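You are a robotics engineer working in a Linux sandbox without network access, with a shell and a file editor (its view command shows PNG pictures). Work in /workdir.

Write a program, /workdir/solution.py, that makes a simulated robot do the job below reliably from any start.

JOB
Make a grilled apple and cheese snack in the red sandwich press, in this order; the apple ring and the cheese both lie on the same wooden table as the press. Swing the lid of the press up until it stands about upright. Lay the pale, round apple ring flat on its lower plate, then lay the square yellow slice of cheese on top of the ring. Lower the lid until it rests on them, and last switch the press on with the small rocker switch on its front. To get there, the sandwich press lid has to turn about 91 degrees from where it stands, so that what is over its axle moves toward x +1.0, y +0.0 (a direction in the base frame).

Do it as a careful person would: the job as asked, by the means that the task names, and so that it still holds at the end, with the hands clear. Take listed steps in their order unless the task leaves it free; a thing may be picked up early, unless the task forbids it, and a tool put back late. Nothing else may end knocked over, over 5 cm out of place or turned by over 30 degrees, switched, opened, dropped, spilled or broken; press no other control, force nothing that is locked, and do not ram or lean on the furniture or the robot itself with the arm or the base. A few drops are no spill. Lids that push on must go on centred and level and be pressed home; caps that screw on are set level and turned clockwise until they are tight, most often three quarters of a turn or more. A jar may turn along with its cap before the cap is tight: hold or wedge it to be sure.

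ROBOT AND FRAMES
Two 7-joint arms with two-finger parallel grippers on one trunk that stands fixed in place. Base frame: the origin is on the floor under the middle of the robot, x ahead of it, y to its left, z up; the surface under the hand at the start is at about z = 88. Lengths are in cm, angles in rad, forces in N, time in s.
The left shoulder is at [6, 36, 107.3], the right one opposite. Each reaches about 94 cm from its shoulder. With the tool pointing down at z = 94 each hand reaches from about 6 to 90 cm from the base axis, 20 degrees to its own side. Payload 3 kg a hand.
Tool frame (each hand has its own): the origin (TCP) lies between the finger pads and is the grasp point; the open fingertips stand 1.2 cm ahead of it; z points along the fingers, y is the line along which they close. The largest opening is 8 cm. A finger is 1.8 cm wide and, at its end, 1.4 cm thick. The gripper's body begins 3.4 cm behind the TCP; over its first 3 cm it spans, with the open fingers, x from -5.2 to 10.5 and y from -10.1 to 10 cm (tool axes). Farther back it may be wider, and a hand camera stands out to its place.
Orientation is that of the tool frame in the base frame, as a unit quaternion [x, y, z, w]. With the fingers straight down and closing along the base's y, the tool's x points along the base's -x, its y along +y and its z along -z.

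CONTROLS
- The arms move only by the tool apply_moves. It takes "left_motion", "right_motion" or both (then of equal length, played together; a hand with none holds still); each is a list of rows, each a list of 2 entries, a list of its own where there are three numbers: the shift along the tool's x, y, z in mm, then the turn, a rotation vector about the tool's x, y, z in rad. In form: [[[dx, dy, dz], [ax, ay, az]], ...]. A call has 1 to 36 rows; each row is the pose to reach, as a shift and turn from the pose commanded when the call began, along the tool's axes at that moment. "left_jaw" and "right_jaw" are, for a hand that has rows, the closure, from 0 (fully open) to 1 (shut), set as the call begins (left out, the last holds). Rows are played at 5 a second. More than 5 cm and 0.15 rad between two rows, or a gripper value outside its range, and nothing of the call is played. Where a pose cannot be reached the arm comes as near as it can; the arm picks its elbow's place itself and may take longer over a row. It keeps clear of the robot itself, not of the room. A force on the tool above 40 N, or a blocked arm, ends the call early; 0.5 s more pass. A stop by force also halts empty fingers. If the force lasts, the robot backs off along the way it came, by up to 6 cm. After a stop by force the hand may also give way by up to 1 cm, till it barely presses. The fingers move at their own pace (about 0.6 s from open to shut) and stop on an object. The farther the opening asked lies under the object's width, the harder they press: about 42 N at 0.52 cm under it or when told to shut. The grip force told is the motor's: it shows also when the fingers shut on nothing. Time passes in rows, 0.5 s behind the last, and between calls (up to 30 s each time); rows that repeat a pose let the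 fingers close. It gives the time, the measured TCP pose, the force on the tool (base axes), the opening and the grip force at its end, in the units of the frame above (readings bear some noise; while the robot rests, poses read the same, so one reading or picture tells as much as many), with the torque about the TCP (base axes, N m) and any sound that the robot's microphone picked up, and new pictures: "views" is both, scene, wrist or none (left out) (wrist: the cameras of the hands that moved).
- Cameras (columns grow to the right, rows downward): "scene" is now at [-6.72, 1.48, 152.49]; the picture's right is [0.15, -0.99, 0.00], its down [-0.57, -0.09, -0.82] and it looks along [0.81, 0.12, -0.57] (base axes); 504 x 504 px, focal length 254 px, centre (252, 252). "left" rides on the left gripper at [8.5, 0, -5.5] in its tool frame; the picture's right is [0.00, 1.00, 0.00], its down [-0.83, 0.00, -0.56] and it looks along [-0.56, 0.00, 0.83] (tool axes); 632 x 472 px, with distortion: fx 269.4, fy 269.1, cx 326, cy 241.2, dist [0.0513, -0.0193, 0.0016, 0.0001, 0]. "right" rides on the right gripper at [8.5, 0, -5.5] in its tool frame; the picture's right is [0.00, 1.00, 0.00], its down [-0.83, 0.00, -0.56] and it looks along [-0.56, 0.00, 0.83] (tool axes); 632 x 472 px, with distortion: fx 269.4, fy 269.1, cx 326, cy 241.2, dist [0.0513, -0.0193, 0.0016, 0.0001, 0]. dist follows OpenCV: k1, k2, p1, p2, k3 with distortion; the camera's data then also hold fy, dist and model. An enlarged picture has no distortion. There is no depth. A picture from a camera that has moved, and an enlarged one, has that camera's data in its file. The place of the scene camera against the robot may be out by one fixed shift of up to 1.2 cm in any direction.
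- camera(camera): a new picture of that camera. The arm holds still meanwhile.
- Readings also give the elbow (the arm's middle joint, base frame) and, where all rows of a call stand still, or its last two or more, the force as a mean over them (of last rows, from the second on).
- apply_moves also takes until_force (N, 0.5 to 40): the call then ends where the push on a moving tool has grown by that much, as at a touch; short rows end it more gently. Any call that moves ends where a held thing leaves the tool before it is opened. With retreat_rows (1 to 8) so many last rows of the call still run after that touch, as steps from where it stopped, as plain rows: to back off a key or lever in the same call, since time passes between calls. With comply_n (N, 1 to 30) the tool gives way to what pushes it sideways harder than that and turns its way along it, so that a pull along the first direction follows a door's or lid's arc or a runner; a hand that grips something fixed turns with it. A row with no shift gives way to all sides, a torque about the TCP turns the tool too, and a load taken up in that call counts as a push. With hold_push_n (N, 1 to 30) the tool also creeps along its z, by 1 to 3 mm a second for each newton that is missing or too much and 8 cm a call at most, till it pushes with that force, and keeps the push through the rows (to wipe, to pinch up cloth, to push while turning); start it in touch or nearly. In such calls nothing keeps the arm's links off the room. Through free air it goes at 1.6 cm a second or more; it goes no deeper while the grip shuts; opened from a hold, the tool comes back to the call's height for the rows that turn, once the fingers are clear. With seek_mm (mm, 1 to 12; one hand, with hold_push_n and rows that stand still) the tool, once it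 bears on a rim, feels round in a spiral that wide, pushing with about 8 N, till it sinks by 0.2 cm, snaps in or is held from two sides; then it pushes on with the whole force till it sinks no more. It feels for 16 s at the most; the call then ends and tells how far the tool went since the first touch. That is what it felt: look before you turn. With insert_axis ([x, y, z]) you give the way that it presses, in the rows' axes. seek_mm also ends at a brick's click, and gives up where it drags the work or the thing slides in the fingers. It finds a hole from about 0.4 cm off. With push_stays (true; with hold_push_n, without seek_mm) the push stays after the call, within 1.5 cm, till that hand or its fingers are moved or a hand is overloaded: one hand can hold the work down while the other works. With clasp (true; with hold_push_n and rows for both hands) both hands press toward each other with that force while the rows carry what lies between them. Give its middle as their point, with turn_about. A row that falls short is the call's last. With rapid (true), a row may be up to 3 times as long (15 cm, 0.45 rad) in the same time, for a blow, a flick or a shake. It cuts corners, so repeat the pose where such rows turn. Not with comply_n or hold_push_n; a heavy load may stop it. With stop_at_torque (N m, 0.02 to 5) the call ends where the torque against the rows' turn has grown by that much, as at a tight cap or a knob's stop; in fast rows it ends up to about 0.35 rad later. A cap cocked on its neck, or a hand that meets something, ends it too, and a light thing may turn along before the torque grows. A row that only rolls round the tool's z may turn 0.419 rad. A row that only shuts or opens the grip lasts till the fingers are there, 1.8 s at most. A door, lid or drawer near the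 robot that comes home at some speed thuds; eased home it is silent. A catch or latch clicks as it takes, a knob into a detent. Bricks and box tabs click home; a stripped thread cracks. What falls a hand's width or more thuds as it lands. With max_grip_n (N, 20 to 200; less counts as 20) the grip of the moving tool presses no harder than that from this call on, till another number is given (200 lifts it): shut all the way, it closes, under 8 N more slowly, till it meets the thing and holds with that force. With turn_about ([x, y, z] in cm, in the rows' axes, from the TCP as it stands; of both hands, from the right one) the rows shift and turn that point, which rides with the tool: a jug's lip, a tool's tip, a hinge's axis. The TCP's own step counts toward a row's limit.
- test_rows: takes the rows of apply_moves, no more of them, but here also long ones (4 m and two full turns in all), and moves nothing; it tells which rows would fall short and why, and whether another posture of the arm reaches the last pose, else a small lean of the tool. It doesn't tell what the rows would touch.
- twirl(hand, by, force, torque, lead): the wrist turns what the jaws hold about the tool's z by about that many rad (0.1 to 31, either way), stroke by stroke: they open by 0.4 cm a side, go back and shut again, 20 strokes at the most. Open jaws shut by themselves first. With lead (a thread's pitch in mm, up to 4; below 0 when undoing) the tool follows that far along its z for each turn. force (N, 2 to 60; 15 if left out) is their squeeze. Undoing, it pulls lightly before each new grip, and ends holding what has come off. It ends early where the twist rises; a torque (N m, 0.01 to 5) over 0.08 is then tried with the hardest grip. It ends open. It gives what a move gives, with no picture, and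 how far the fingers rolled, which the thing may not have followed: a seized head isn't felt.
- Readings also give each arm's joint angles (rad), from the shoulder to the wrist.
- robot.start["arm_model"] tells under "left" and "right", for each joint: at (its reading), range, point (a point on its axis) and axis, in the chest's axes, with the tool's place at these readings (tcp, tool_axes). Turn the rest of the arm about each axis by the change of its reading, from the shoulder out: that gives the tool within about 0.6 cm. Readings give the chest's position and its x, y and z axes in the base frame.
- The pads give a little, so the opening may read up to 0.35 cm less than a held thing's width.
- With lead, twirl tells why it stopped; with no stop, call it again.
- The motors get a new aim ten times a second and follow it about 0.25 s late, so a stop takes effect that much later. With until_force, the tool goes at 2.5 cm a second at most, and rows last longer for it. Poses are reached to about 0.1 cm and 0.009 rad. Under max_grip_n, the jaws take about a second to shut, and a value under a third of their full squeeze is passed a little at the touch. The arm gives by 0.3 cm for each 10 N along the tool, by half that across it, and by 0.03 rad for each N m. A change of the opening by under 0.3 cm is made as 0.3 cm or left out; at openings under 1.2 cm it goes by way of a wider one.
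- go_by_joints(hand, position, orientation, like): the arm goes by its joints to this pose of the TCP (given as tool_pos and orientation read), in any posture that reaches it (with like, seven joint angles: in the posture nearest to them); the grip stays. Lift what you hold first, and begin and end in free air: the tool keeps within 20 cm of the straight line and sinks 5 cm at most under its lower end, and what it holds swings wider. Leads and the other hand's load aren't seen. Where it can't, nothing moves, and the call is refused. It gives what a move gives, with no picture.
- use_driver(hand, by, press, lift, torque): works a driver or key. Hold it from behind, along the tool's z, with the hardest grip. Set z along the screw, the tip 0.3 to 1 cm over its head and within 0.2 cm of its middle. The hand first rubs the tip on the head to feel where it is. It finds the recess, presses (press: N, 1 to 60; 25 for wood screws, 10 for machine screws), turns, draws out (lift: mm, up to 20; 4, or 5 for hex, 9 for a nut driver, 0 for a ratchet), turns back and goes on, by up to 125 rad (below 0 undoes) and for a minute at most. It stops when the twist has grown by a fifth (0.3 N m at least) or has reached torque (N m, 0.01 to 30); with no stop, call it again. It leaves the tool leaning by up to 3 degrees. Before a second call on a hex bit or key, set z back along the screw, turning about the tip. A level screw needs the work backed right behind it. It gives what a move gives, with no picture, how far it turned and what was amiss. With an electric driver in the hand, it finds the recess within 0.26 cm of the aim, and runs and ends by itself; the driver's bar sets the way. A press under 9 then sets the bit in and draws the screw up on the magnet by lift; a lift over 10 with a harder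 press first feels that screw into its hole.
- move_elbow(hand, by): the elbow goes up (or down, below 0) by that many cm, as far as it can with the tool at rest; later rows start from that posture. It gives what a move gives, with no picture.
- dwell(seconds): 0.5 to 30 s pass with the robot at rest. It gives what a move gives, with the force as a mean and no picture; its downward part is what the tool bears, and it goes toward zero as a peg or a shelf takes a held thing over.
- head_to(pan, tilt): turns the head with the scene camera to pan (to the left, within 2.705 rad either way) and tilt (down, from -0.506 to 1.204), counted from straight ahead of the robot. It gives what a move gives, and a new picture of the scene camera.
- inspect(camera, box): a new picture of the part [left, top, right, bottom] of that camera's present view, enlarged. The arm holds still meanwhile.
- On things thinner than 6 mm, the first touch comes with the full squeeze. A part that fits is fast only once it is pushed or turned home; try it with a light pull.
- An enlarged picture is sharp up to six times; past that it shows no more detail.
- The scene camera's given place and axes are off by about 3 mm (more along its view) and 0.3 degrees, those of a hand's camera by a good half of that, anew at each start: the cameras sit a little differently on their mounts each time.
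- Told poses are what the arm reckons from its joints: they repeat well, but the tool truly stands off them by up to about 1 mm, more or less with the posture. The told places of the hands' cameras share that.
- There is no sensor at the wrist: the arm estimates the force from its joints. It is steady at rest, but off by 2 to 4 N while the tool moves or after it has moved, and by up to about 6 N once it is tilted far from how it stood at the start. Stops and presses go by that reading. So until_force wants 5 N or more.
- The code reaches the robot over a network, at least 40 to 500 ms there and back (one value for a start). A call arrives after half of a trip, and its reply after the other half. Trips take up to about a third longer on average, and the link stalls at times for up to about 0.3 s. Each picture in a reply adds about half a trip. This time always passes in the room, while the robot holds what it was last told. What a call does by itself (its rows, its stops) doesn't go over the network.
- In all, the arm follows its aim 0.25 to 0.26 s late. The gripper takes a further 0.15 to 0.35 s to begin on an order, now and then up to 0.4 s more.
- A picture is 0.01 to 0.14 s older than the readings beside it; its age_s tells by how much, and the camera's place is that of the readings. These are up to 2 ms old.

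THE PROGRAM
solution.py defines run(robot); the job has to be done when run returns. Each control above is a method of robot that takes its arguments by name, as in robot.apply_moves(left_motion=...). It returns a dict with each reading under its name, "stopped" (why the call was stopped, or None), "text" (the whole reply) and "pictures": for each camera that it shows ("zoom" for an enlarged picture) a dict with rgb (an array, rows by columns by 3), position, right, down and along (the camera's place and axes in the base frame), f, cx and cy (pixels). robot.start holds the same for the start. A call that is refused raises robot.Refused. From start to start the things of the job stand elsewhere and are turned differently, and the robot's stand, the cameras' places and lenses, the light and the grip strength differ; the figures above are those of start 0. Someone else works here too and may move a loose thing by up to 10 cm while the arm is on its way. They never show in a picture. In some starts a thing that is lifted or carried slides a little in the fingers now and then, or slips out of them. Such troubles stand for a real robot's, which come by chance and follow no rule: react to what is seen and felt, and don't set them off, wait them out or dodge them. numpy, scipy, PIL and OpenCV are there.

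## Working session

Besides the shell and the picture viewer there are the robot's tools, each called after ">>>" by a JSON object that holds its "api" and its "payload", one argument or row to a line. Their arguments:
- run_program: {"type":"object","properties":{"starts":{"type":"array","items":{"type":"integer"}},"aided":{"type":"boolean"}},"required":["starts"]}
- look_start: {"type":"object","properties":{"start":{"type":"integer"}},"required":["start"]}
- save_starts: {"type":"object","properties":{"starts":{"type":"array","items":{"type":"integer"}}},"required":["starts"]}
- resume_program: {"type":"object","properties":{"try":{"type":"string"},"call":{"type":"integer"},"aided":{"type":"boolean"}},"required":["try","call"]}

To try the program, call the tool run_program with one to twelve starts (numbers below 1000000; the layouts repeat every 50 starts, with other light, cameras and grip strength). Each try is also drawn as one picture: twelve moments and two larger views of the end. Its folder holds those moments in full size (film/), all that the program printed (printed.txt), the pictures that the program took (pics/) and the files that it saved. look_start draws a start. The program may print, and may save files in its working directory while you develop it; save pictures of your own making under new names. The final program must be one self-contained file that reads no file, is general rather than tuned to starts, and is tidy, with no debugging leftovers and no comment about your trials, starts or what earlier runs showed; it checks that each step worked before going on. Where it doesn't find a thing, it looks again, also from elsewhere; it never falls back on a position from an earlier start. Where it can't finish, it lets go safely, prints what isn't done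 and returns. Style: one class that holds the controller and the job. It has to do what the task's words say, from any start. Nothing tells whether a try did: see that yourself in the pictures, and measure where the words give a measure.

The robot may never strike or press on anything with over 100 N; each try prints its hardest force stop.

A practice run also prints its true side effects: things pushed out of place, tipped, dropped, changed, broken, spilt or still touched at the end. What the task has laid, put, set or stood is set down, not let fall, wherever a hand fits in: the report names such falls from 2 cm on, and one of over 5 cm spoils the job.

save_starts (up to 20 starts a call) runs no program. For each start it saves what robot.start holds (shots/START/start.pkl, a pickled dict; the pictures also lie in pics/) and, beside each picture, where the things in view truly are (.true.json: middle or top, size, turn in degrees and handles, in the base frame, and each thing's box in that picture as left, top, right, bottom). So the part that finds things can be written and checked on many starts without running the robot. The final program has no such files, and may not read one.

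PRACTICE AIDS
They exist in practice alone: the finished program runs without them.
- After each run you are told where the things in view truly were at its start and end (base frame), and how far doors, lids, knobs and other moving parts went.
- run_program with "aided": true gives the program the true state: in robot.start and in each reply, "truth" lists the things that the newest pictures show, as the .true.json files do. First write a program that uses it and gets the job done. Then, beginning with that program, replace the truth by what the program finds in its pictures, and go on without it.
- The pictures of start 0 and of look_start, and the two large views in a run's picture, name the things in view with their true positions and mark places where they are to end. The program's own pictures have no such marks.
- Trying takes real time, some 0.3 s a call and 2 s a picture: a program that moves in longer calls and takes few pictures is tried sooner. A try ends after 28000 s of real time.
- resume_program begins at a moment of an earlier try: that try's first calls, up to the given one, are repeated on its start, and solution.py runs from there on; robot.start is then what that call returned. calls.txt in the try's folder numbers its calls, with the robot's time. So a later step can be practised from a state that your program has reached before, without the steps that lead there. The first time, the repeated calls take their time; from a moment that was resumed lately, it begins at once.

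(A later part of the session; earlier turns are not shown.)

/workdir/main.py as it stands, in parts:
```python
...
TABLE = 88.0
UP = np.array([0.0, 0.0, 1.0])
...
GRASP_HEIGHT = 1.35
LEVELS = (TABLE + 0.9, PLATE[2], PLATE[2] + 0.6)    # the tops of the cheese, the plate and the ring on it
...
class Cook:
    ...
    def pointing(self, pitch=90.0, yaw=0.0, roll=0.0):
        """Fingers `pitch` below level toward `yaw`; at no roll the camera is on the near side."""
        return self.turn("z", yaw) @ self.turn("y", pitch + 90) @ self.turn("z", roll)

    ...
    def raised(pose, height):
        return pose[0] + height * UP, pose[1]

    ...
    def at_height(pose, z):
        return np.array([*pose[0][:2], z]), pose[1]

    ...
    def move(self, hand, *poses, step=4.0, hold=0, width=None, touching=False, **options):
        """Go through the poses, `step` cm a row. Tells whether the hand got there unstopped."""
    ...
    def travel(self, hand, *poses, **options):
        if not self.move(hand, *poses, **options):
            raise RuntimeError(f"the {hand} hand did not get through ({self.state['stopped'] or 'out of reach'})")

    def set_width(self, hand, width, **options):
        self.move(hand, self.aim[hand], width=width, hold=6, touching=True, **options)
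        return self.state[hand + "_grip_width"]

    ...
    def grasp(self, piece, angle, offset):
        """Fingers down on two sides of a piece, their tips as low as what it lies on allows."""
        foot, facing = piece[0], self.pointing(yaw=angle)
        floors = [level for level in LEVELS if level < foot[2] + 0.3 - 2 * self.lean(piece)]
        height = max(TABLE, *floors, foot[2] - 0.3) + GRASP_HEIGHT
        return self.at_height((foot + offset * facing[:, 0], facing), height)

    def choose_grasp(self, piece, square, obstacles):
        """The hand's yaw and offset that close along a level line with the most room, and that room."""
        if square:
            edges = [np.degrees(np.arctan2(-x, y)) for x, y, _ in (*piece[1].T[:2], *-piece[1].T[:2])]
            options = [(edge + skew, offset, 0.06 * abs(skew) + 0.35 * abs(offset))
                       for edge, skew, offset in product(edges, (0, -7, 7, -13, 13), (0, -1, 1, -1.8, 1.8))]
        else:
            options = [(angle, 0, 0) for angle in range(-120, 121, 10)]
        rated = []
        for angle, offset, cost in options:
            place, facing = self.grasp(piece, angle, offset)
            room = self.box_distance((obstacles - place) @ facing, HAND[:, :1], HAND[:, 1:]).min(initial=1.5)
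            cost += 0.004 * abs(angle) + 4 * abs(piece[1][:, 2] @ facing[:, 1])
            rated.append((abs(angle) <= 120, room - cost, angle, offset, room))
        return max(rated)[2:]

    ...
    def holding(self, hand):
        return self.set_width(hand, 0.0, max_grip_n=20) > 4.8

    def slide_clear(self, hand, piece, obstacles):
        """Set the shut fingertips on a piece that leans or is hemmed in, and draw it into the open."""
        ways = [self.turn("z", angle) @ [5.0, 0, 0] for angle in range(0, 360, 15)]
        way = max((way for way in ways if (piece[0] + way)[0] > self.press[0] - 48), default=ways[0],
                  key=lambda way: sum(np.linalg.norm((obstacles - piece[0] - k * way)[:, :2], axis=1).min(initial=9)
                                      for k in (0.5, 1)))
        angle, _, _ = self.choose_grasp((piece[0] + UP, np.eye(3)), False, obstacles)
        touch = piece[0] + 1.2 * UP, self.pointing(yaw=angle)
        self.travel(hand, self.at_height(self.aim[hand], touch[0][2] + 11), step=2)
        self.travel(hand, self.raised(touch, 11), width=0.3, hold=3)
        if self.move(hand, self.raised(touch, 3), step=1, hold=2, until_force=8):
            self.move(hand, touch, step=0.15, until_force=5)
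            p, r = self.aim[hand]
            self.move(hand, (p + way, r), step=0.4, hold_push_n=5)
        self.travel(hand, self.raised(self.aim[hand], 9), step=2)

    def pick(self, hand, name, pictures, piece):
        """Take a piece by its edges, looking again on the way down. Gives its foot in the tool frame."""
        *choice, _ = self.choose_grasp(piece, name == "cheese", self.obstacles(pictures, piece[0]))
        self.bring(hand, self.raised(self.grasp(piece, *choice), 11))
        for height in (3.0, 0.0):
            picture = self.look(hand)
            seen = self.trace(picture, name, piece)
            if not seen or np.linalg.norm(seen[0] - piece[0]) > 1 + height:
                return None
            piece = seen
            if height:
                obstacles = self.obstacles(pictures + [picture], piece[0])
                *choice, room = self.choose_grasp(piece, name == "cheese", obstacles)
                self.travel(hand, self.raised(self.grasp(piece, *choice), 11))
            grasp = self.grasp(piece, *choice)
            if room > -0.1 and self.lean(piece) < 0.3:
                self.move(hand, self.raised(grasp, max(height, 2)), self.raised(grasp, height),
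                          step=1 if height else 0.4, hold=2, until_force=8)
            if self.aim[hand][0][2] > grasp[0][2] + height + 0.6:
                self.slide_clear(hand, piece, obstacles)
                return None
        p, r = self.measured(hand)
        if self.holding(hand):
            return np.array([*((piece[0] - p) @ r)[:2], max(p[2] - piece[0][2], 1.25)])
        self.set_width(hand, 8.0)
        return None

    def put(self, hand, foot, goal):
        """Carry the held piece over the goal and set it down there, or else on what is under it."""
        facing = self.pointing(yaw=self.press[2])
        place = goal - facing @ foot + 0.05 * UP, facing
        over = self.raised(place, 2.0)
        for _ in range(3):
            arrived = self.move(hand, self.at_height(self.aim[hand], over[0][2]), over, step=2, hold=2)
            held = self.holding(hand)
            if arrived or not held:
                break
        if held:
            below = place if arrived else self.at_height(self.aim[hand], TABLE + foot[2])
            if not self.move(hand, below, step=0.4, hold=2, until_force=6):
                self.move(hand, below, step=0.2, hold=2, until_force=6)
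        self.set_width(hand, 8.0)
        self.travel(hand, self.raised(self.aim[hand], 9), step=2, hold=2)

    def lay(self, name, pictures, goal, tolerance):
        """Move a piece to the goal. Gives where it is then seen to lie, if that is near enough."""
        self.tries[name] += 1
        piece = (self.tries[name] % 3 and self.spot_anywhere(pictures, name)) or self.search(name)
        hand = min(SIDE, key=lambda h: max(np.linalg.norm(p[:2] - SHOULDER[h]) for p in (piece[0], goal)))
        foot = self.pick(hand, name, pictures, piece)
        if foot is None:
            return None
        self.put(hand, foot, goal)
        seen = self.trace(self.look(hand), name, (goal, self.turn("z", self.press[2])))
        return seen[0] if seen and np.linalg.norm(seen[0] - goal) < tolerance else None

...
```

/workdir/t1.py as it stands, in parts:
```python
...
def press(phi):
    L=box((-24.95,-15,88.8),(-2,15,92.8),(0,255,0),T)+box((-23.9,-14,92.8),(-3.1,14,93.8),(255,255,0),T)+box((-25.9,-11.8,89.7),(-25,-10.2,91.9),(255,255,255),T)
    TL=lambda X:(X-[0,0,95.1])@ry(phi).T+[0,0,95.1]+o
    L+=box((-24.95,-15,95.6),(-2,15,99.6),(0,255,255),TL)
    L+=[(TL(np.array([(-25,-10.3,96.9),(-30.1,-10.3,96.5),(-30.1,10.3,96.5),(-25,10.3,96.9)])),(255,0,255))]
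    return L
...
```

>>> {"api": "run_program", "payload": {
  "starts": [105,111,106,110,154,151],
  "aided": true
}}

```text
start 105: the program ran to its end; ended at 534 s after 240 calls; force stops 1, the hardest at 40 N; side effects: none; picture: runs/017_start105/film.png
truly, at the start (base frame, cm): sandwich press lid middle [60.3, 0.0, 97.3], turned to -0.0 degrees (shut 0.0, open 100.0); apple ring middle [25.2, -11.6, 88.3], turned -56.0 degrees; raclette cheese middle [39.4, -6.4, 88.4], turned 92.0 degrees; sandwich press switch middle [48.9, -11.0, 90.8], turned to -7.0 degrees (shut -7.0, open 7.0); nut mill crank middle [56.6, -42.0, 102.5], turned to 0.0 degrees (shut 0.0, open 360.0)
truly, at the end (base frame, cm): sandwich press lid middle [78.9, 0.0, 108.6], turned to 100.0 degrees (shut 0.0, open 100.0); apple ring middle [60.7, -0.1, 94.1], turned -22.0 degrees; second sandwich press plate top [60.9, 0.0, 93.8], turned -90.0 degrees; raclette cheese middle [61.0, 0.1, 94.9], turned -179.0 degrees; sandwich press switch middle [48.9, -11.0, 90.8], turned to -7.0 degrees (shut -7.0, open 7.0); nut mill crank middle [56.6, -42.0, 102.5], turned to 0.0 degrees (shut 0.0, open 360.0); white egg middle [34.0, -23.0, 94.2], turned -91.0 degrees; white egg middle [27.0, -23.0, 94.2], turned -91.0 degrees; baking bowl middle [35.0, -42.0, 91.0], turned 144.0 degrees; chilled dough ball middle [35.6, 41.9, 89.6], turned -91.0 degrees; chilled dough ball middle [30.1, 41.9, 89.6], turned -91.0 degrees; wafer iron dial middle [49.8, 39.5, 92.2], turned to 0.0 degrees (shut 0.0, open 60.0); chilled dough ball middle [35.6, 47.7, 89.6], turned -91.0 degrees; chilled dough ball middle [30.1, 47.7, 89.6], turned -91.0 degrees; egg cup middle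 [34.0, -23.0, 90.2], turned -90.0 degrees; egg cup middle [27.0, -23.0, 90.2], turned -90.0 degrees
truly, parts that move: sandwich press lid turns from 0 (shut) to 100 (open) degrees: -0 at the start, -0 to 100 on the way, 100 at the end; sandwich press switch turns from -7 (shut) to 7 (open) degrees: -7 at the start, -7 to -7 on the way, -7 at the end; nut mill crank turns from 0 (shut) to 360 (open) degrees: 0 at the start, 0 to 0 on the way, 0 at the end; wafer iron dial turns from 0 (shut) to 60 (open) degrees: 0 at the start, 0 to 0 on the way, 0 at the end; wafer iron lid turns from 0 (shut) to 100 (open) degrees: -0 at the start, -0 to -0 on the way, -0 at the end; top tin drawer slides from 0 (shut) to 410 (open) mm: 0 at the start, 0 to 0 on the way, 0 at the end

start 111: the program ran to its end; ended at 440 s after 173 calls; force stops 0; side effects: none; picture: runs/017_start111/film.png
truly, at the start (base frame, cm): sandwich press lid middle [65.3, 0.0, 97.3], turned to -0.0 degrees (shut 0.0, open 100.0); apple ring middle [31.3, -7.3, 88.3], turned 79.0 degrees; raclette cheese middle [48.3, -6.2, 88.4], turned -126.0 degrees; sandwich press switch middle [53.9, -11.0, 90.8], turned to -7.0 degrees (shut -7.0, open 7.0)
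truly, at the end (base frame, cm): sandwich press lid middle [83.9, 0.0, 108.6], turned to 100.0 degrees (shut 0.0, open 100.0); apple ring middle [65.8, 0.3, 94.1], turned 127.0 degrees; second sandwich press plate top [65.9, 0.0, 93.8], turned -90.0 degrees; raclette cheese middle [65.7, 0.2, 94.9], turned -89.0 degrees; sandwich press switch middle [53.9, -11.0, 90.8], turned to -7.0 degrees (shut -7.0, open 7.0); white egg middle [32.0, -23.0, 94.2], turned -91.0 degrees; white egg middle [39.0, -23.0, 94.2], turned -91.0 degrees; nut mill crank middle [61.6, -42.0, 102.5], turned to 0.0 degrees (shut 0.0, open 360.0); baking bowl middle [40.0, -42.0, 91.0], turned 144.0 degrees; chilled dough ball middle [35.1, 41.9, 89.6], turned -91.0 degrees; chilled dough ball middle [40.6, 41.9, 89.6], turned -91.0 degrees; chilled dough ball middle [35.1, 47.7, 89.6], turned -91.0 degrees; chilled dough ball middle [40.6, 47.7, 89.6], turned -91.0 degrees; egg cup middle [32.0, -23.0, 90.2], turned -90.0 degrees; egg cup middle [39.0, -23.0, 90.2], turned -90.0 degrees; wafer iron dial middle [54.8, 39.5, 92.2], turned to 0.0 degrees (shut 0.0, open 60.0)
truly, parts that move: sandwich press lid turns from 0 (shut) to 100 (open) degrees: -0 at the start, -0 to 100 on the way, 100 at the end; sandwich press switch turns from -7 (shut) to 7 (open) degrees: -7 at the start, -7 to -7 on the way, -7 at the end; wafer iron dial turns from 0 (shut) to 60 (open) degrees: 0 at the start, 0 to 0 on the way, 0 at the end; nut mill crank turns from 0 (shut) to 360 (open) degrees: 0 at the start, 0 to 0 on the way, 0 at the end; top tin drawer slides from 0 (shut) to 410 (open) mm: 0 at the start, 0 to 0 on the way, 0 at the end; middle tin drawer slides from 0 (shut) to 410 (open) mm: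 0 at the start, 0 to 0 on the way, 0 at the end; wafer iron lid turns from 0 (shut) to 100 (open) degrees: -0 at the start, -0 to -0 on the way, -0 at the end

start 106: the program ran to its end; ended at 451 s after 207 calls; force stops 0; side effects: cheese slice tipped; picture: runs/017_start106/film.png
truly, at the start (base frame, cm): sandwich press lid middle [70.3, 5.0, 97.3], turned to -0.0 degrees (shut 0.0, open 100.0); apple ring middle [35.6, -9.3, 88.3], turned 167.0 degrees; raclette cheese middle [54.0, -4.2, 88.4], turned 108.0 degrees; sandwich press switch middle [58.9, -6.0, 90.8], turned to -7.0 degrees (shut -7.0, open 7.0)
truly, at the end (base frame, cm): sandwich press lid middle [88.9, 5.0, 108.6], turned to 100.0 degrees (shut 0.0, open 100.0); apple ring middle [70.9, 4.8, 94.1], turned -171.0 degrees; second sandwich press plate top [70.9, 5.0, 93.8], turned -90.0 degrees; raclette cheese middle [70.9, 4.6, 94.9], turned 90.0 degrees; sandwich press switch middle [58.9, -6.0, 90.8], turned to -7.0 degrees (shut -7.0, open 7.0); white egg middle [37.0, -18.0, 94.2], turned -91.0 degrees; baking bowl middle [45.0, -37.0, 91.0], turned 144.0 degrees; white egg middle [44.0, -18.0, 94.2], turned -91.0 degrees; chilled dough ball middle [40.1, 46.9, 89.6], turned -91.0 degrees; nut mill crank middle [66.6, -37.0, 102.5], turned to 0.0 degrees (shut 0.0, open 360.0); chilled dough ball middle [45.6, 46.9, 89.6], turned -91.0 degrees; wafer plate middle [42.0, 23.0, 89.2], turned -90.0 degrees; chilled dough ball middle [40.1, 52.7, 89.6], turned -91.0 degrees; egg cup middle [37.0, -18.0, 90.2], turned -90.0 degrees
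truly, parts that move: sandwich press lid turns from 0 (shut) to 100 (open) degrees: -0 at the start, -0 to 100 on the way, 100 at the end; sandwich press switch turns from -7 (shut) to 7 (open) degrees: -7 at the start, -7 to -7 on the way, -7 at the end; nut mill crank turns from 0 (shut) to 360 (open) degrees: 0 at the start, 0 to 0 on the way, 0 at the end; wafer iron dial turns from 0 (shut) to 60 (open) degrees: 0 at the start, 0 to 0 on the way, 0 at the end; top tin drawer slides from 0 (shut) to 410 (open) mm: 0 at the start, 0 to 0 on the way, 0 at the end; wafer iron lid turns from 0 (shut) to 100 (open) degrees: -0 at the start, -0 to -0 on the way, -0 at the end; middle tin drawer slides from 0 (shut) to 410 (open) mm: 0 at the start, 0 to 0 on the way, 0 at the end

start 110: the program ran to its end; ended at 216 s after 102 calls; force stops 0; side effects: none; picture: runs/017_start110/film.png
truly, at the start (base frame, cm): sandwich press lid middle [65.3, 0.0, 97.3], turned to -0.0 degrees (shut 0.0, open 100.0); apple ring middle [29.2, -1.6, 88.3], turned -106.0 degrees; raclette cheese middle [47.9, -6.3, 88.4], turned -168.0 degrees; sandwich press switch middle [53.9, -11.0, 90.8], turned to -7.0 degrees (shut -7.0, open 7.0); nut mill crank middle [61.6, -42.0, 102.5], turned to 0.0 degrees (shut 0.0, open 360.0)
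truly, at the end (base frame, cm): sandwich press lid middle [83.9, 0.0, 108.6], turned to 100.0 degrees (shut 0.0, open 100.0); apple ring middle [66.3, -0.6, 94.1], turned -119.0 degrees; second sandwich press plate top [65.9, 0.0, 93.8], turned -90.0 degrees; raclette cheese middle [66.2, -0.8, 94.9], turned -180.0 degrees; sandwich press switch middle [53.9, -11.0, 90.8], turned to -7.0 degrees (shut -7.0, open 7.0); white egg middle [32.0, -23.0, 94.2], turned -91.0 degrees; white egg middle [39.0, -23.0, 94.2], turned -91.0 degrees; nut mill crank middle [61.6, -42.0, 102.5], turned to 0.0 degrees (shut 0.0, open 360.0); baking bowl middle [40.0, -42.0, 91.0], turned 144.0 degrees; chilled dough ball middle [35.1, 41.9, 89.6], turned -91.0 degrees; chilled dough ball middle [40.6, 41.9, 89.6], turned -91.0 degrees; chilled dough ball middle [35.1, 47.7, 89.6], turned -91.0 degrees; chilled dough ball middle [40.6, 47.7, 89.6], turned -91.0 degrees; egg cup middle [32.0, -23.0, 90.2], turned -90.0 degrees; egg cup middle [39.0, -23.0, 90.2], turned -90.0 degrees; wafer iron dial middle [54.8, 39.5, 92.2], turned to 0.0 degrees (shut 0.0, open 60.0)
truly, parts that move: sandwich press lid turns from 0 (shut) to 100 (open) degrees: -0 at the start, -0 to 100 on the way, 100 at the end; sandwich press switch turns from -7 (shut) to 7 (open) degrees: -7 at the start, -7 to -7 on the way, -7 at the end; nut mill crank turns from 0 (shut) to 360 (open) degrees: 0 at the start, 0 to 0 on the way, 0 at the end; wafer iron dial turns from 0 (shut) to 60 (open) degrees: 0 at the start, 0 to 0 on the way, 0 at the end; top tin drawer slides from 0 (shut) to 410 (open) mm: 0 at the start, 0 to 0 on the way, 0 at the end

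start 154: the program ran to its end; ended at 380 s after 175 calls; force stops 0; side effects: apple ring was let fall 5 cm into its place; picture: runs/017_start154/film.png
truly, at the start (base frame, cm): sandwich press lid middle [60.3, 0.0, 97.3], turned to -0.0 degrees (shut 0.0, open 100.0); apple ring middle [23.7, 2.0, 88.3], turned -169.0 degrees; raclette cheese middle [40.7, -0.1, 88.4], turned -44.0 degrees; sandwich press switch middle [48.9, -11.0, 90.8], turned to -7.0 degrees (shut -7.0, open 7.0)
truly, at the end (base frame, cm): sandwich press lid middle [79.0, 0.0, 108.6], turned to 100.0 degrees (shut 0.0, open 100.0); apple ring middle [46.9, 0.5, 90.1], turned 152.0 degrees; second sandwich press plate top [60.9, 0.0, 93.8], turned -90.0 degrees; raclette cheese middle [39.7, 0.0, 88.4], turned -41.0 degrees; sandwich press switch middle [48.9, -11.0, 90.8], turned to -7.0 degrees (shut -7.0, open 7.0); sandwich press middle [62.6, 0.0, 91.4], turned -90.0 degrees; wafer plate middle [32.0, 18.0, 89.2], turned -90.0 degrees; white egg middle [34.0, -23.0, 94.2], turned -91.0 degrees; egg cup middle [34.0, -23.0, 90.2], turned -90.0 degrees; white egg middle [27.0, -23.0, 94.2], turned -91.0 degrees; wafer iron dial middle [49.8, 39.5, 92.2], turned to 0.0 degrees (shut 0.0, open 60.0); egg cup middle [27.0, -23.0, 90.2], turned -90.0 degrees; chilled dough ball middle [35.6, 41.9, 89.6], turned -91.0 degrees; chilled dough ball middle [30.1, 41.9, 89.6], turned -91.0 degrees; top tin drawer middle [43.7, -25.0, 73.1], slid to 0.0 (shut 0.0, open 41.0); wafer iron lid middle [62.1, 44.0, 98.5], turned to -0.0 degrees (shut 0.0, open 100.0)
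truly, parts that move: sandwich press lid turns from 0 (shut) to 100 (open) degrees: -0 at the start, -0 to 100 on the way, 100 at the end; sandwich press switch turns from -7 (shut) to 7 (open) degrees: -7 at the start, -7 to -7 on the way, -7 at the end; wafer iron dial turns from 0 (shut) to 60 (open) degrees: 0 at the start, 0 to 0 on the way, 0 at the end; wafer iron lid turns from 0 (shut) to 100 (open) degrees: -0 at the start, -0 to -0 on the way, -0 at the end; nut mill crank turns from 0 (shut) to 360 (open) degrees: 0 at the start, 0 to 0 on the way, 0 at the end; top tin drawer slides from 0 (shut) to 410 (open) mm: 0 at the start, 0 to 0 on the way, 0 at the end
FAILED lay_ring

start 151: the program ran to its end; ended at 499 s after 208 calls; force stops 0; side effects: none; picture: runs/017_start151/film.png
truly, at the start (base frame, cm): sandwich press lid middle [60.3, 0.0, 97.3], turned to -0.0 degrees (shut 0.0, open 100.0); apple ring middle [25.2, -7.6, 88.3], turned 100.0 degrees; raclette cheese middle [38.4, -8.9, 88.4], turned -7.0 degrees; sandwich press switch middle [48.9, -11.0, 90.8], turned to -7.0 degrees (shut -7.0, open 7.0); nut mill crank middle [56.6, -42.0, 102.5], turned to 0.0 degrees (shut 0.0, open 360.0)
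truly, at the end (base frame, cm): sandwich press lid middle [79.0, 0.0, 108.6], turned to 100.0 degrees (shut 0.0, open 100.0); apple ring middle [61.1, -0.1, 94.1], turned 112.0 degrees; second sandwich press plate top [60.9, 0.0, 93.8], turned -90.0 degrees; raclette cheese middle [60.8, 0.0, 94.9], turned -90.0 degrees; sandwich press switch middle [48.9, -11.0, 90.8], turned to -7.0 degrees (shut -7.0, open 7.0); nut mill crank middle [56.6, -42.0, 102.5], turned to 0.0 degrees (shut 0.0, open 360.0); white egg middle [34.0, -23.0, 94.2], turned -91.0 degrees; white egg middle [27.0, -23.0, 94.2], turned -91.0 degrees; baking bowl middle [35.0, -42.0, 91.0], turned 144.0 degrees; chilled dough ball middle [35.6, 41.9, 89.6], turned -91.0 degrees; chilled dough ball middle [30.1, 41.9, 89.6], turned -91.0 degrees; wafer iron dial middle [49.8, 39.5, 92.2], turned to 0.0 degrees (shut 0.0, open 60.0); chilled dough ball middle [35.6, 47.7, 89.6], turned -91.0 degrees; egg cup middle [34.0, -23.0, 90.2], turned -90.0 degrees; chilled dough ball middle [30.1, 47.7, 89.6], turned -91.0 degrees; egg cup middle [27.0, -23.0, 90.2], turned -90.0 degrees
truly, parts that move: sandwich press lid turns from 0 (shut) to 100 (open) degrees: -0 at the start, -0 to 100 on the way, 100 at the end; sandwich press switch turns from -7 (shut) to 7 (open) degrees: -7 at the start, -7 to -7 on the way, -7 at the end; nut mill crank turns from 0 (shut) to 360 (open) degrees: 0 at the start, 0 to 0 on the way, 0 at the end; wafer iron dial turns from 0 (shut) to 60 (open) degrees: 0 at the start, 0 to 0 on the way, 0 at the end; wafer iron lid turns from 0 (shut) to 100 (open) degrees: -0 at the start, -0 to -0 on the way, -0 at the end; top tin drawer slides from 0 (shut) to 410 (open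) mm: 0 at the start, 0 to 0 on the way, 0 at the end; middle tin drawer slides from 0 (shut) to 410 (open) mm: 0 at the start, 0 to 0 on the way, 0 at the end
```

```bash
cd /workdir && for s in 105 154 106 151; do echo == $s;  sed -n '/DROPPED/,$p' runs/017_start$s/log.txt | grep -E -B2 "slide" | grep -v slide | grep -v '^--' | awk 'NR%2==1' | sed -E 's/q=\[[^]]*\]//' | cut -c1-130 > /tmp/a; sed -n '/DROPPED/,$p' runs/017_start$s/log.txt | grep -E "DROP|fit_piece|STOP|n=13 .*w=0" | sed -E 's/q=\[[^]]*\]//; s/share \[[^]]*\]//; s/\([0-9.]*s\)//; s/STOP stopped in/STOP/; s/\((left|right) hand\): the force on the tool//' | cut -c1-110; done
```

```text
== 105
DROPPED apple ring 26.5
   > fit_piece apple ring  [48.25, -3.96, 90.76] normal [-0.85, 0.01, 0.52] true [48.0, -4.1, 91.0] 
#58 t=120 r n=20 [48.44, -3.84, 94.35] F[1.4, 0.4, -0.4] w=0.4 g=0.1  STOP row 6  changed by as much as was as
#59 t=123 r n=13 [46.01, -8.24, 91.66] F[2.3, 1.2, -0.3] w=0.4 g=0.0   
   > fit_piece apple ring  [46.38, -3.65, 88.04] normal [-0.04, 0.0, 1.0] true [46.2, -3.8, 88.3] 
DROPPED cheese 26
   > fit_piece cheese  [46.82, -3.65, 90.84] normal [-0.57, 0.0, 0.82] true [46.5, -3.8, 91.1] 
#124 t=270 r n=21 [47.09, -3.53, 93.98] F[1.3, 0.3, -0.1] w=0.23 g=0.0  STOP row 7  changed by as much as was 
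#125 t=273 r n=13 [42.25, -4.86, 91.5] F[1.9, 0.9, -1.4] w=0.23 g=0.1   
   > fit_piece cheese  [46.8, -3.6, 90.82] normal [-0.56, 0.01, 0.83] true [46.5, -3.8, 91.1] 
#147 t=323 r n=21 [47.02, -3.5, 93.93] F[-0.2, 0.8, -0.3] w=0.3 g=0.1  STOP row 9  changed by as much as was a
#148 t=326 r n=13 [42.19, -4.83, 91.49] F[4.9, 1.2, -1.1] w=0.3 g=0.2   
   > fit_piece cheese  [46.51, -3.62, 90.76] normal [-0.55, -0.01, 0.83] true [46.2, -3.7, 91.0] 
#170 t=374 r n=20 [46.77, -3.52, 93.8] F[0.9, 2.2, -2.4] w=0.35 g=0.0  STOP row 8  changed by as much as was a
#171 t=377 r n=13 [41.93, -4.89, 91.56] F[2.3, 0.9, 0.0] w=0.35 g=0.0   
   > fit_piece cheese  [45.94, -3.65, 90.59] normal [-0.51, -0.0, 0.86] true [45.7, -3.8, 90.9] 
#193 t=428 r n=21 [46.1, -3.59, 93.47] F[1.4, 1.2, -0.9] w=0.4 g=0.1  STOP row 9  passed its limit at 40 N (th
#194 t=431 r n=13 [42.63, -7.16, 91.06] F[3.2, 1.8, -1.1] w=0.4 g=0.0   
   > fit_piece cheese  [44.87, -3.85, 88.28] normal [0.04, -0.02, 1.0] true [44.7, -4.0, 88.4] 
#216 t=482 r n=21 [44.77, -3.99, 90.14] F[-5.0, -4.1, 15.3] w=0.4 g=0.1  STOP row 16  changed by as much as wa
#217 t=486 r n=13 [40.53, -1.5, 90.13] F[4.3, -0.9, 4.4] w=0.4 g=0.1   
== 154
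DROPPED apple ring 26.3
   > fit_piece apple ring  [48.06, 0.24, 90.86] normal [-0.84, 0.0, 0.53] true [47.9, 0.4, 90.9] 
#58 t=120 r n=20 [48.49, 0.44, 94.58] F[-1.1, 0.6, 3.1] w=0.25 g=0.1  STOP row 5  changed by as much as was as
#59 t=123 r n=13 [46.02, 4.81, 94.05] F[-2.5, -0.5, 3.5] w=0.25 g=0.1   
   > fit_piece apple ring  [47.47, 0.2, 90.56] normal [-0.79, 0.01, 0.62] true [47.3, 0.4, 90.6] 
#81 t=170 r n=20 [47.92, 0.41, 94.08] F[-2.9, 0.2, 3.6] w=0.4 g=0.0  STOP row 5  changed by as much as was ask
#82 t=173 r n=13 [45.46, 4.77, 93.37] F[-1.9, -0.8, 2.7] w=0.4 g=0.1   
   > fit_piece apple ring  [47.44, 0.24, 90.59] normal [-0.79, 0.0, 0.62] true [47.3, 0.4, 90.6] 
#104 t=220 r n=21 [47.82, 0.51, 93.91] F[-4.4, -0.2, 5.4] w=0.37 g=0.0  STOP row 7  changed by as much as was 
#105 t=224 r n=13 [45.45, 4.82, 93.28] F[-1.1, -2.3, 2.9] w=0.37 g=0.0   
   > fit_piece apple ring  [47.48, 0.25, 90.57] normal [-0.79, 0.01, 0.61] true [47.3, 0.4, 90.6] 
#127 t=271 r n=21 [47.91, 0.38, 93.98] F[-1.4, 0.7, 2.9] w=0.22 g=0.1  STOP row 7  changed by as much as was a
#128 t=274 r n=13 [45.44, 4.75, 93.33] F[-1.4, -2.4, 2.8] w=0.22 g=0.0   
   > fit_piece apple ring  [47.3, 0.34, 90.35] normal [-0.76, -0.01, 0.65] true [47.1, 0.5, 90.4] 
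#150 t=323 r n=21 [47.7, 0.58, 93.53] F[-1.0, 0.8, 2.7] w=0.84 g=0.3  STOP row 8  changed by as much as was as
#151 t=326 r n=13 [45.26, 4.87, 92.81] F[-1.1, -1.1, 3.1] w=0.43 g=0.0   
   > fit_piece apple ring  [47.33, 0.56, 90.6] normal [-0.73, 0.01, 0.68] true [47.1, 0.5, 90.4] 
#173 t=375 r n=21 [47.5, 0.54, 92.94] F[-1.7, -0.8, 3.8] w=0.43 g=0.0  STOP row 14  changed by as much as was 
#174 t=378 r n=13 [46.25, 5.29, 92.21] F[-0.1, -1.8, 2.3] w=0.43 g=0.2   
== 106
DROPPED apple ring 26.5
   > fit_piece apple ring  [57.74, -0.48, 91.4] normal [-0.72, 0.01, 0.69] true [57.8, -0.3, 91.4] 
#58 t=123 l n=21 [57.99, -0.43, 94.17] F[-2.7, -0.6, 1.4] w=0.3 g=0.1  STOP row 12  changed by as much as was 
#59 t=126 l n=13 [54.46, 3.14, 92.75] F[-0.6, -0.1, -0.6] w=0.3 g=0.0   
   > fit_piece apple ring  [57.63, -0.47, 91.32] normal [-0.71, 0.03, 0.71] true [57.6, -0.3, 91.4] 
#79 t=170 l n=21 [57.92, -0.52, 94.14] F[-3.3, 0.6, 2.6] w=0.39 g=0.1  STOP row 12  changed by as much as was 
#80 t=173 l n=13 [55.4, 3.87, 92.73] F[-0.6, -1.2, 1.3] w=0.39 g=0.0   
   > fit_piece apple ring  [57.6, -0.49, 91.29] normal [-0.7, 0.03, 0.71] true [57.6, -0.3, 91.4] 
#100 t=218 l n=21 [57.78, -0.51, 94.03] F[-1.2, 0.6, 0.9] w=0.3 g=0.1  STOP row 12  changed by as much as was 
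#101 t=221 l n=13 [55.25, 3.86, 92.7] F[-0.5, 1.0, 2.0] w=0.3 g=0.1   
   > fit_piece apple ring  [57.38, -0.45, 91.35] normal [-0.7, 0.01, 0.72] true [57.4, -0.3, 91.3] 
#121 t=266 l n=21 [57.64, -0.44, 93.91] F[-0.1, 0.3, 1.9] w=0.35 g=0.0  STOP row 12  changed by as much as was
#122 t=269 l n=13 [56.42, 4.39, 92.76] F[-0.8, 0.3, 1.1] w=0.35 g=0.1   
   > fit_piece apple ring  [57.19, -0.32, 91.2] normal [-0.65, -0.0, 0.76] true [57.2, -0.1, 91.2] 
#142 t=312 l n=21 [57.42, -0.29, 93.74] F[-0.6, -0.4, 2.0] w=0.3 g=0.0  STOP row 13  changed by as much as was
#143 t=315 l n=13 [57.47, 4.81, 93.08] F[0.2, -0.3, -0.1] w=0.3 g=0.1   
   > fit_piece apple ring  [56.23, 1.53, 88.68] normal [0.15, 0.12, 0.98] true [56.4, 1.7, 88.8] 
DROPPED cheese 26
== 151
DROPPED apple ring 26.6
   > fit_piece apple ring  [48.07, -2.36, 90.75] normal [-0.84, 0.01, 0.54] true [47.8, -2.4, 90.7] 
#58 t=132 r n=20 [47.98, -2.12, 94.16] F[-0.9, -0.4, 0.8] w=0.4 g=0.1  STOP row 7  changed by as much as was a
#59 t=136 r n=13 [43.68, 0.32, 92.0] F[1.6, -2.3, 0.5] w=0.4 g=0.0   
   > fit_piece apple ring  [48.08, -2.34, 90.79] normal [-0.84, 0.01, 0.54] true [47.8, -2.4, 90.7] 
#81 t=188 r n=21 [47.95, -2.17, 94.07] F[-0.6, 0.1, -0.1] w=0.4 g=0.0  STOP row 8  changed by as much as was a
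#82 t=192 r n=13 [43.69, 0.32, 91.89] F[0.2, -1.9, 0.6] w=0.4 g=0.0   
   > fit_piece apple ring  [47.9, -2.21, 90.85] normal [-0.85, 0.01, 0.53] true [47.9, -2.4, 90.8] 
#104 t=244 r n=20 [48.13, -2.16, 94.33] F[0.3, -1.6, 1.2] w=0.4 g=0.0  STOP row 6  changed by as much as was a
#105 t=247 r n=13 [43.84, 0.26, 92.6] F[0.9, -1.9, 0.3] w=0.4 g=0.1   
   > fit_piece apple ring  [47.75, -2.21, 90.75] normal [-0.83, 0.01, 0.56] true [47.7, -2.4, 90.7] 
#127 t=301 r n=20 [47.93, -2.15, 94.02] F[-0.8, -1.2, 0.3] w=0.23 g=0.0  STOP row 8  changed by as much as was
#128 t=304 r n=13 [43.66, 0.31, 91.57] F[1.2, -1.2, -0.1] w=0.23 g=0.1   
   > fit_piece apple ring  [47.83, -2.21, 90.74] normal [-0.84, 0.01, 0.55] true [47.8, -2.4, 90.7] 
#151 t=363 r n=13 [43.27, -3.47, 89.79] F[1.8, 0.6, 3.7] w=0.4 g=0.1   
#183 t=442 l n=14 [34.66, -3.71, 96.65] F[-0.2, -2.0, 0.2] w=4.55 g=0.0  STOP row 5 (left hand): the held thin
DROPPED cheese 26.2
```

```bash
cd /workdir && cat > patch4.py <<'E'
s=open('main.py').read()
def between(a,b,new):
    global s
    i=s.index(a); j=s.index(b,i); s=s[:i]+new+s[j:]
def rep(a,b):
    global s
    assert s.count(a)==1,(a,s.count(a)); s=s.replace(a,b)
between('        foot, facing = piece[0], self.pointing(yaw=angle)','    def choose_grasp','''        (foot, rotation), lean, facing = piece, self.lean(piece), self.pointing(yaw=angle)
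        floors = [level for level in LEVELS if level < foot[2] + 0.3 - 2 * lean]
        height = max(TABLE, *floors, foot[2] - 0.3 - lean ** 2) + GRASP_HEIGHT
        return self.at_height((foot + 0.3 * rotation[:, 2] + offset * facing[:, 0], facing), height)

''')
rep('0.06 * abs(skew) + 0.35 * abs(offset))','0.06 * abs(skew) + (0.35 + self.lean(piece)) * abs(offset))')
rep('on a piece that leans or is hemmed in, and draw it into the open','on a piece that is hemmed in, and draw it into the open')
rep('''        if self.move(hand, self.raised(touch, 3), step=1, hold=2, until_force=8):''','''        if self.move(hand, self.raised(touch, 2 + 4 * self.lean(piece)), step=1, hold=2, until_force=8):''')
rep('''            if room > -0.1 and self.lean(piece) < 0.3:
                self.move(hand, self.raised(grasp, max(height, 2)), self.raised(grasp, height),
                          step=1 if height else 0.4, hold=2, until_force=8)
''','''            if room > -0.1:
                self.move(hand, self.raised(grasp, height), step=1 if height else 0.4, hold=2, until_force=8)
''')
rep("Gives its foot in the tool frame.","Gives its pose in the tool frame.")
rep("            return np.array([*((piece[0] - p) @ r)[:2], max(p[2] - piece[0][2], 1.25)])","            return (piece[0] - p) @ r, r.T @ piece[1]")
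between('    def put(','    def lay(','''    def lowering(self, held, goal):
        """The hand's poses that tip a held piece over its lowest edge until it lies flat at the goal."""
        facing, lean = self.pointing(yaw=self.press[2]), self.lean(held)
        downhill = facing @ held[1][:, 2] * [1, 1, 0] / max(lean, 0.01)
        arc = [goal - facing @ held[0] + 3.3 * ((1 - np.cos(tilt)) * downhill + np.sin(tilt) * UP)
               for tilt in np.linspace(0, np.arcsin(lean), 1 + int(6 * lean))[::-1]]
        return [self.at_height((p, facing), max(p[2] + 0.05, goal[2] + 1.3)) for p in arc]

    def put(self, hand, held, goal):
        """Carry the held piece over the goal and set it down there, or else on what is under it."""
        poses = self.lowering(held, goal)
        over = self.raised(poses[0], 2.0)
        for _ in range(3):
            arrived = self.move(hand, self.at_height(self.aim[hand], over[0][2]), over, step=2, hold=2)
            kept = self.holding(hand)
            if arrived or not kept:
                break
        if kept:
            if not arrived:
                poses = [self.at_height(self.aim[hand], TABLE + GRASP_HEIGHT)]
            if not self.move(hand, *poses, step=0.4, hold=2, until_force=6):
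                self.move(hand, poses[-1], step=0.2, hold=2, until_force=6)
        self.set_width(hand, 8.0)
        self.travel(hand, self.raised(self.aim[hand], 9), step=2, hold=2)

''')
rep('''        foot = self.pick(hand, name, pictures, piece)
        if foot is None:
            return None
        self.put(hand, foot, goal)
''','''        held = self.pick(hand, name, pictures, piece)
        if held is None:
            return None
        self.put(hand, held, goal)
''')
open('main.py','w').write(s)
E
python3 patch4.py; cat main.py dbg.py ex8.py > solution.py; python3 -c "import solution"
```

```text
(no output)
```

>>> {"api": "run_program", "payload": {
  "starts": [105,106,154,151],
  "aided": true
}}

```text
start 105: the program ran to its end; ended at 302 s after 138 calls; force stops 0; side effects: apple ring was let fall 2 cm into its place; picture: runs/018_start105/film.png
truly, at the start (base frame, cm): sandwich press lid middle [60.3, 0.0, 97.3], turned to -0.0 degrees (shut 0.0, open 100.0); apple ring middle [25.2, -11.6, 88.3], turned -56.0 degrees; raclette cheese middle [39.4, -6.4, 88.4], turned 92.0 degrees; sandwich press switch middle [48.9, -11.0, 90.8], turned to -7.0 degrees (shut -7.0, open 7.0); nut mill crank middle [56.6, -42.0, 102.5], turned to 0.0 degrees (shut 0.0, open 360.0)
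truly, at the end (base frame, cm): sandwich press lid middle [78.9, 0.0, 108.6], turned to 100.0 degrees (shut 0.0, open 100.0); apple ring middle [60.3, -0.1, 94.1], turned -38.0 degrees; second sandwich press plate top [60.9, 0.0, 93.8], turned -90.0 degrees; raclette cheese middle [60.1, 0.0, 94.9], turned -179.0 degrees; sandwich press switch middle [48.9, -11.0, 90.8], turned to -7.0 degrees (shut -7.0, open 7.0); nut mill crank middle [56.6, -42.0, 102.5], turned to 0.0 degrees (shut 0.0, open 360.0); white egg middle [34.0, -23.0, 94.2], turned -91.0 degrees; white egg middle [27.0, -23.0, 94.2], turned -91.0 degrees; baking bowl middle [35.0, -42.0, 91.0], turned 144.0 degrees; chilled dough ball middle [35.6, 41.9, 89.6], turned -91.0 degrees; chilled dough ball middle [30.1, 41.9, 89.6], turned -91.0 degrees; wafer iron dial middle [49.8, 39.5, 92.2], turned to 0.0 degrees (shut 0.0, open 60.0); chilled dough ball middle [35.6, 47.7, 89.6], turned -91.0 degrees; chilled dough ball middle [30.1, 47.7, 89.6], turned -91.0 degrees; egg cup middle [34.0, -23.0, 90.2], turned -90.0 degrees; egg cup middle [27.0, -23.0, 90.2], turned -90.0 degrees
truly, parts that move: sandwich press lid turns from 0 (shut) to 100 (open) degrees: -0 at the start, -0 to 100 on the way, 100 at the end; sandwich press switch turns from -7 (shut) to 7 (open) degrees: -7 at the start, -7 to -7 on the way, -7 at the end; nut mill crank turns from 0 (shut) to 360 (open) degrees: 0 at the start, 0 to 0 on the way, 0 at the end; wafer iron dial turns from 0 (shut) to 60 (open) degrees: 0 at the start, 0 to 0 on the way, 0 at the end; wafer iron lid turns from 0 (shut) to 100 (open) degrees: -0 at the start, -0 to -0 on the way, -0 at the end; top tin drawer slides from 0 (shut) to 410 (open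) mm: 0 at the start, 0 to 0 on the way, 0 at the end

start 106: the program ran to its end; ended at 217 s after 102 calls; force stops 0; side effects: cheese slice tipped; picture: runs/018_start106/film.png
truly, at the start (base frame, cm): sandwich press lid middle [70.3, 5.0, 97.3], turned to -0.0 degrees (shut 0.0, open 100.0); apple ring middle [35.6, -9.3, 88.3], turned 167.0 degrees; raclette cheese middle [54.0, -4.2, 88.4], turned 108.0 degrees; sandwich press switch middle [58.9, -6.0, 90.8], turned to -7.0 degrees (shut -7.0, open 7.0)
truly, at the end (base frame, cm): sandwich press lid middle [88.9, 5.0, 108.6], turned to 100.0 degrees (shut 0.0, open 100.0); apple ring middle [70.7, 4.7, 94.1], turned -175.0 degrees; second sandwich press plate top [70.9, 5.0, 93.8], turned -90.0 degrees; raclette cheese middle [70.7, 4.5, 94.9], turned 90.0 degrees; sandwich press switch middle [58.9, -6.0, 90.8], turned to -7.0 degrees (shut -7.0, open 7.0); white egg middle [37.0, -18.0, 94.2], turned -91.0 degrees; baking bowl middle [45.0, -37.0, 91.0], turned 144.0 degrees; white egg middle [44.0, -18.0, 94.2], turned -91.0 degrees; chilled dough ball middle [40.1, 46.9, 89.6], turned -91.0 degrees; nut mill crank middle [66.6, -37.0, 102.5], turned to 0.0 degrees (shut 0.0, open 360.0); chilled dough ball middle [45.6, 46.9, 89.6], turned -91.0 degrees; wafer plate middle [42.0, 23.0, 89.2], turned -90.0 degrees; chilled dough ball middle [40.1, 52.7, 89.6], turned -91.0 degrees; egg cup middle [37.0, -18.0, 90.2], turned -90.0 degrees
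truly, parts that move: sandwich press lid turns from 0 (shut) to 100 (open) degrees: -0 at the start, -0 to 100 on the way, 100 at the end; sandwich press switch turns from -7 (shut) to 7 (open) degrees: -7 at the start, -7 to -7 on the way, -7 at the end; nut mill crank turns from 0 (shut) to 360 (open) degrees: 0 at the start, 0 to 0 on the way, 0 at the end; wafer iron dial turns from 0 (shut) to 60 (open) degrees: 0 at the start, 0 to 0 on the way, 0 at the end; top tin drawer slides from 0 (shut) to 410 (open) mm: 0 at the start, 0 to 0 on the way, 0 at the end; wafer iron lid turns from 0 (shut) to 100 (open) degrees: -0 at the start, -0 to -0 on the way, -0 at the end; middle tin drawer slides from 0 (shut) to 410 (open) mm: 0 at the start, 0 to 0 on the way, 0 at the end

start 154: the program ran to its end; ended at 211 s after 103 calls; force stops 0; side effects: apple ring was let fall 2 cm into its place; picture: runs/018_start154/film.png
truly, at the start (base frame, cm): sandwich press lid middle [60.3, 0.0, 97.3], turned to -0.0 degrees (shut 0.0, open 100.0); apple ring middle [23.7, 2.0, 88.3], turned -169.0 degrees; raclette cheese middle [40.7, -0.1, 88.4], turned -44.0 degrees; sandwich press switch middle [48.9, -11.0, 90.8], turned to -7.0 degrees (shut -7.0, open 7.0)
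truly, at the end (base frame, cm): sandwich press lid middle [78.9, 0.0, 108.6], turned to 100.0 degrees (shut 0.0, open 100.0); apple ring middle [59.3, -0.1, 94.1], turned 176.0 degrees; second sandwich press plate top [60.9, 0.0, 93.8], turned -90.0 degrees; raclette cheese middle [59.4, 0.0, 94.9], turned 0.0 degrees; sandwich press switch middle [48.9, -11.0, 90.8], turned to -7.0 degrees (shut -7.0, open 7.0); nut mill crank middle [56.6, -42.0, 102.5], turned to 0.0 degrees (shut 0.0, open 360.0); white egg middle [34.0, -23.0, 94.2], turned -91.0 degrees; white egg middle [27.0, -23.0, 94.2], turned -91.0 degrees; baking bowl middle [35.0, -42.0, 91.0], turned 144.0 degrees; chilled dough ball middle [35.6, 41.9, 89.6], turned -91.0 degrees; chilled dough ball middle [30.1, 41.9, 89.6], turned -91.0 degrees; wafer iron dial middle [49.8, 39.5, 92.2], turned to 0.0 degrees (shut 0.0, open 60.0); chilled dough ball middle [35.6, 47.7, 89.6], turned -91.0 degrees; chilled dough ball middle [30.1, 47.7, 89.6], turned -91.0 degrees; egg cup middle [34.0, -23.0, 90.2], turned -90.0 degrees; egg cup middle [27.0, -23.0, 90.2], turned -90.0 degrees
truly, parts that move: sandwich press lid turns from 0 (shut) to 100 (open) degrees: -0 at the start, -0 to 100 on the way, 100 at the end; sandwich press switch turns from -7 (shut) to 7 (open) degrees: -7 at the start, -7 to -7 on the way, -7 at the end; wafer iron dial turns from 0 (shut) to 60 (open) degrees: 0 at the start, 0 to 0 on the way, 0 at the end; wafer iron lid turns from 0 (shut) to 100 (open) degrees: -0 at the start, -0 to -0 on the way, -0 at the end; nut mill crank turns from 0 (shut) to 360 (open) degrees: 0 at the start, 0 to 0 on the way, 0 at the end; top tin drawer slides from 0 (shut) to 410 (open)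 mm: 0 at the start, 0 to 0 on the way, 0 at the end

start 151: the program ran to its end; ended at 442 s after 181 calls; force stops 0; side effects: none; picture: runs/018_start151/film.png
truly, at the start (base frame, cm): sandwich press lid middle [60.3, 0.0, 97.3], turned to -0.0 degrees (shut 0.0, open 100.0); apple ring middle [25.2, -7.6, 88.3], turned 100.0 degrees; raclette cheese middle [38.4, -8.9, 88.4], turned -7.0 degrees; sandwich press switch middle [48.9, -11.0, 90.8], turned to -7.0 degrees (shut -7.0, open 7.0); nut mill crank middle [56.6, -42.0, 102.5], turned to 0.0 degrees (shut 0.0, open 360.0)
truly, at the end (base frame, cm): sandwich press lid middle [78.9, 0.0, 108.6], turned to 100.0 degrees (shut 0.0, open 100.0); apple ring middle [59.8, 0.0, 94.1], turned 113.0 degrees; second sandwich press plate top [60.9, 0.0, 93.8], turned -90.0 degrees; raclette cheese middle [59.5, 0.3, 94.9], turned -84.0 degrees; sandwich press switch middle [48.9, -11.0, 90.8], turned to -7.0 degrees (shut -7.0, open 7.0); nut mill crank middle [56.6, -42.0, 102.5], turned to 0.0 degrees (shut 0.0, open 360.0); white egg middle [34.0, -23.0, 94.2], turned -91.0 degrees; white egg middle [27.0, -23.0, 94.2], turned -91.0 degrees; baking bowl middle [35.0, -42.0, 91.0], turned 144.0 degrees; chilled dough ball middle [35.6, 41.9, 89.6], turned -91.0 degrees; chilled dough ball middle [30.1, 41.9, 89.6], turned -91.0 degrees; wafer iron dial middle [49.8, 39.5, 92.2], turned to 0.0 degrees (shut 0.0, open 60.0); chilled dough ball middle [35.6, 47.7, 89.6], turned -91.0 degrees; egg cup middle [34.0, -23.0, 90.2], turned -90.0 degrees; chilled dough ball middle [30.1, 47.7, 89.6], turned -91.0 degrees; egg cup middle [27.0, -23.0, 90.2], turned -90.0 degrees
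truly, parts that move: sandwich press lid turns from 0 (shut) to 100 (open) degrees: -0 at the start, -0 to 100 on the way, 100 at the end; sandwich press switch turns from -7 (shut) to 7 (open) degrees: -7 at the start, -7 to -7 on the way, -7 at the end; nut mill crank turns from 0 (shut) to 360 (open) degrees: 0 at the start, 0 to 0 on the way, 0 at the end; wafer iron dial turns from 0 (shut) to 60 (open) degrees: 0 at the start, 0 to 0 on the way, 0 at the end; wafer iron lid turns from 0 (shut) to 100 (open) degrees: -0 at the start, -0 to -0 on the way, -0 at the end; top tin drawer slides from 0 (shut) to 410 (open) mm: 0 at the start, 0 to 0 on the way, 0 at the end; middle tin drawer slides from 0 (shut) to 410 (open) mm: 0 at the start, 0 to 0 on the way, 0 at the end
```

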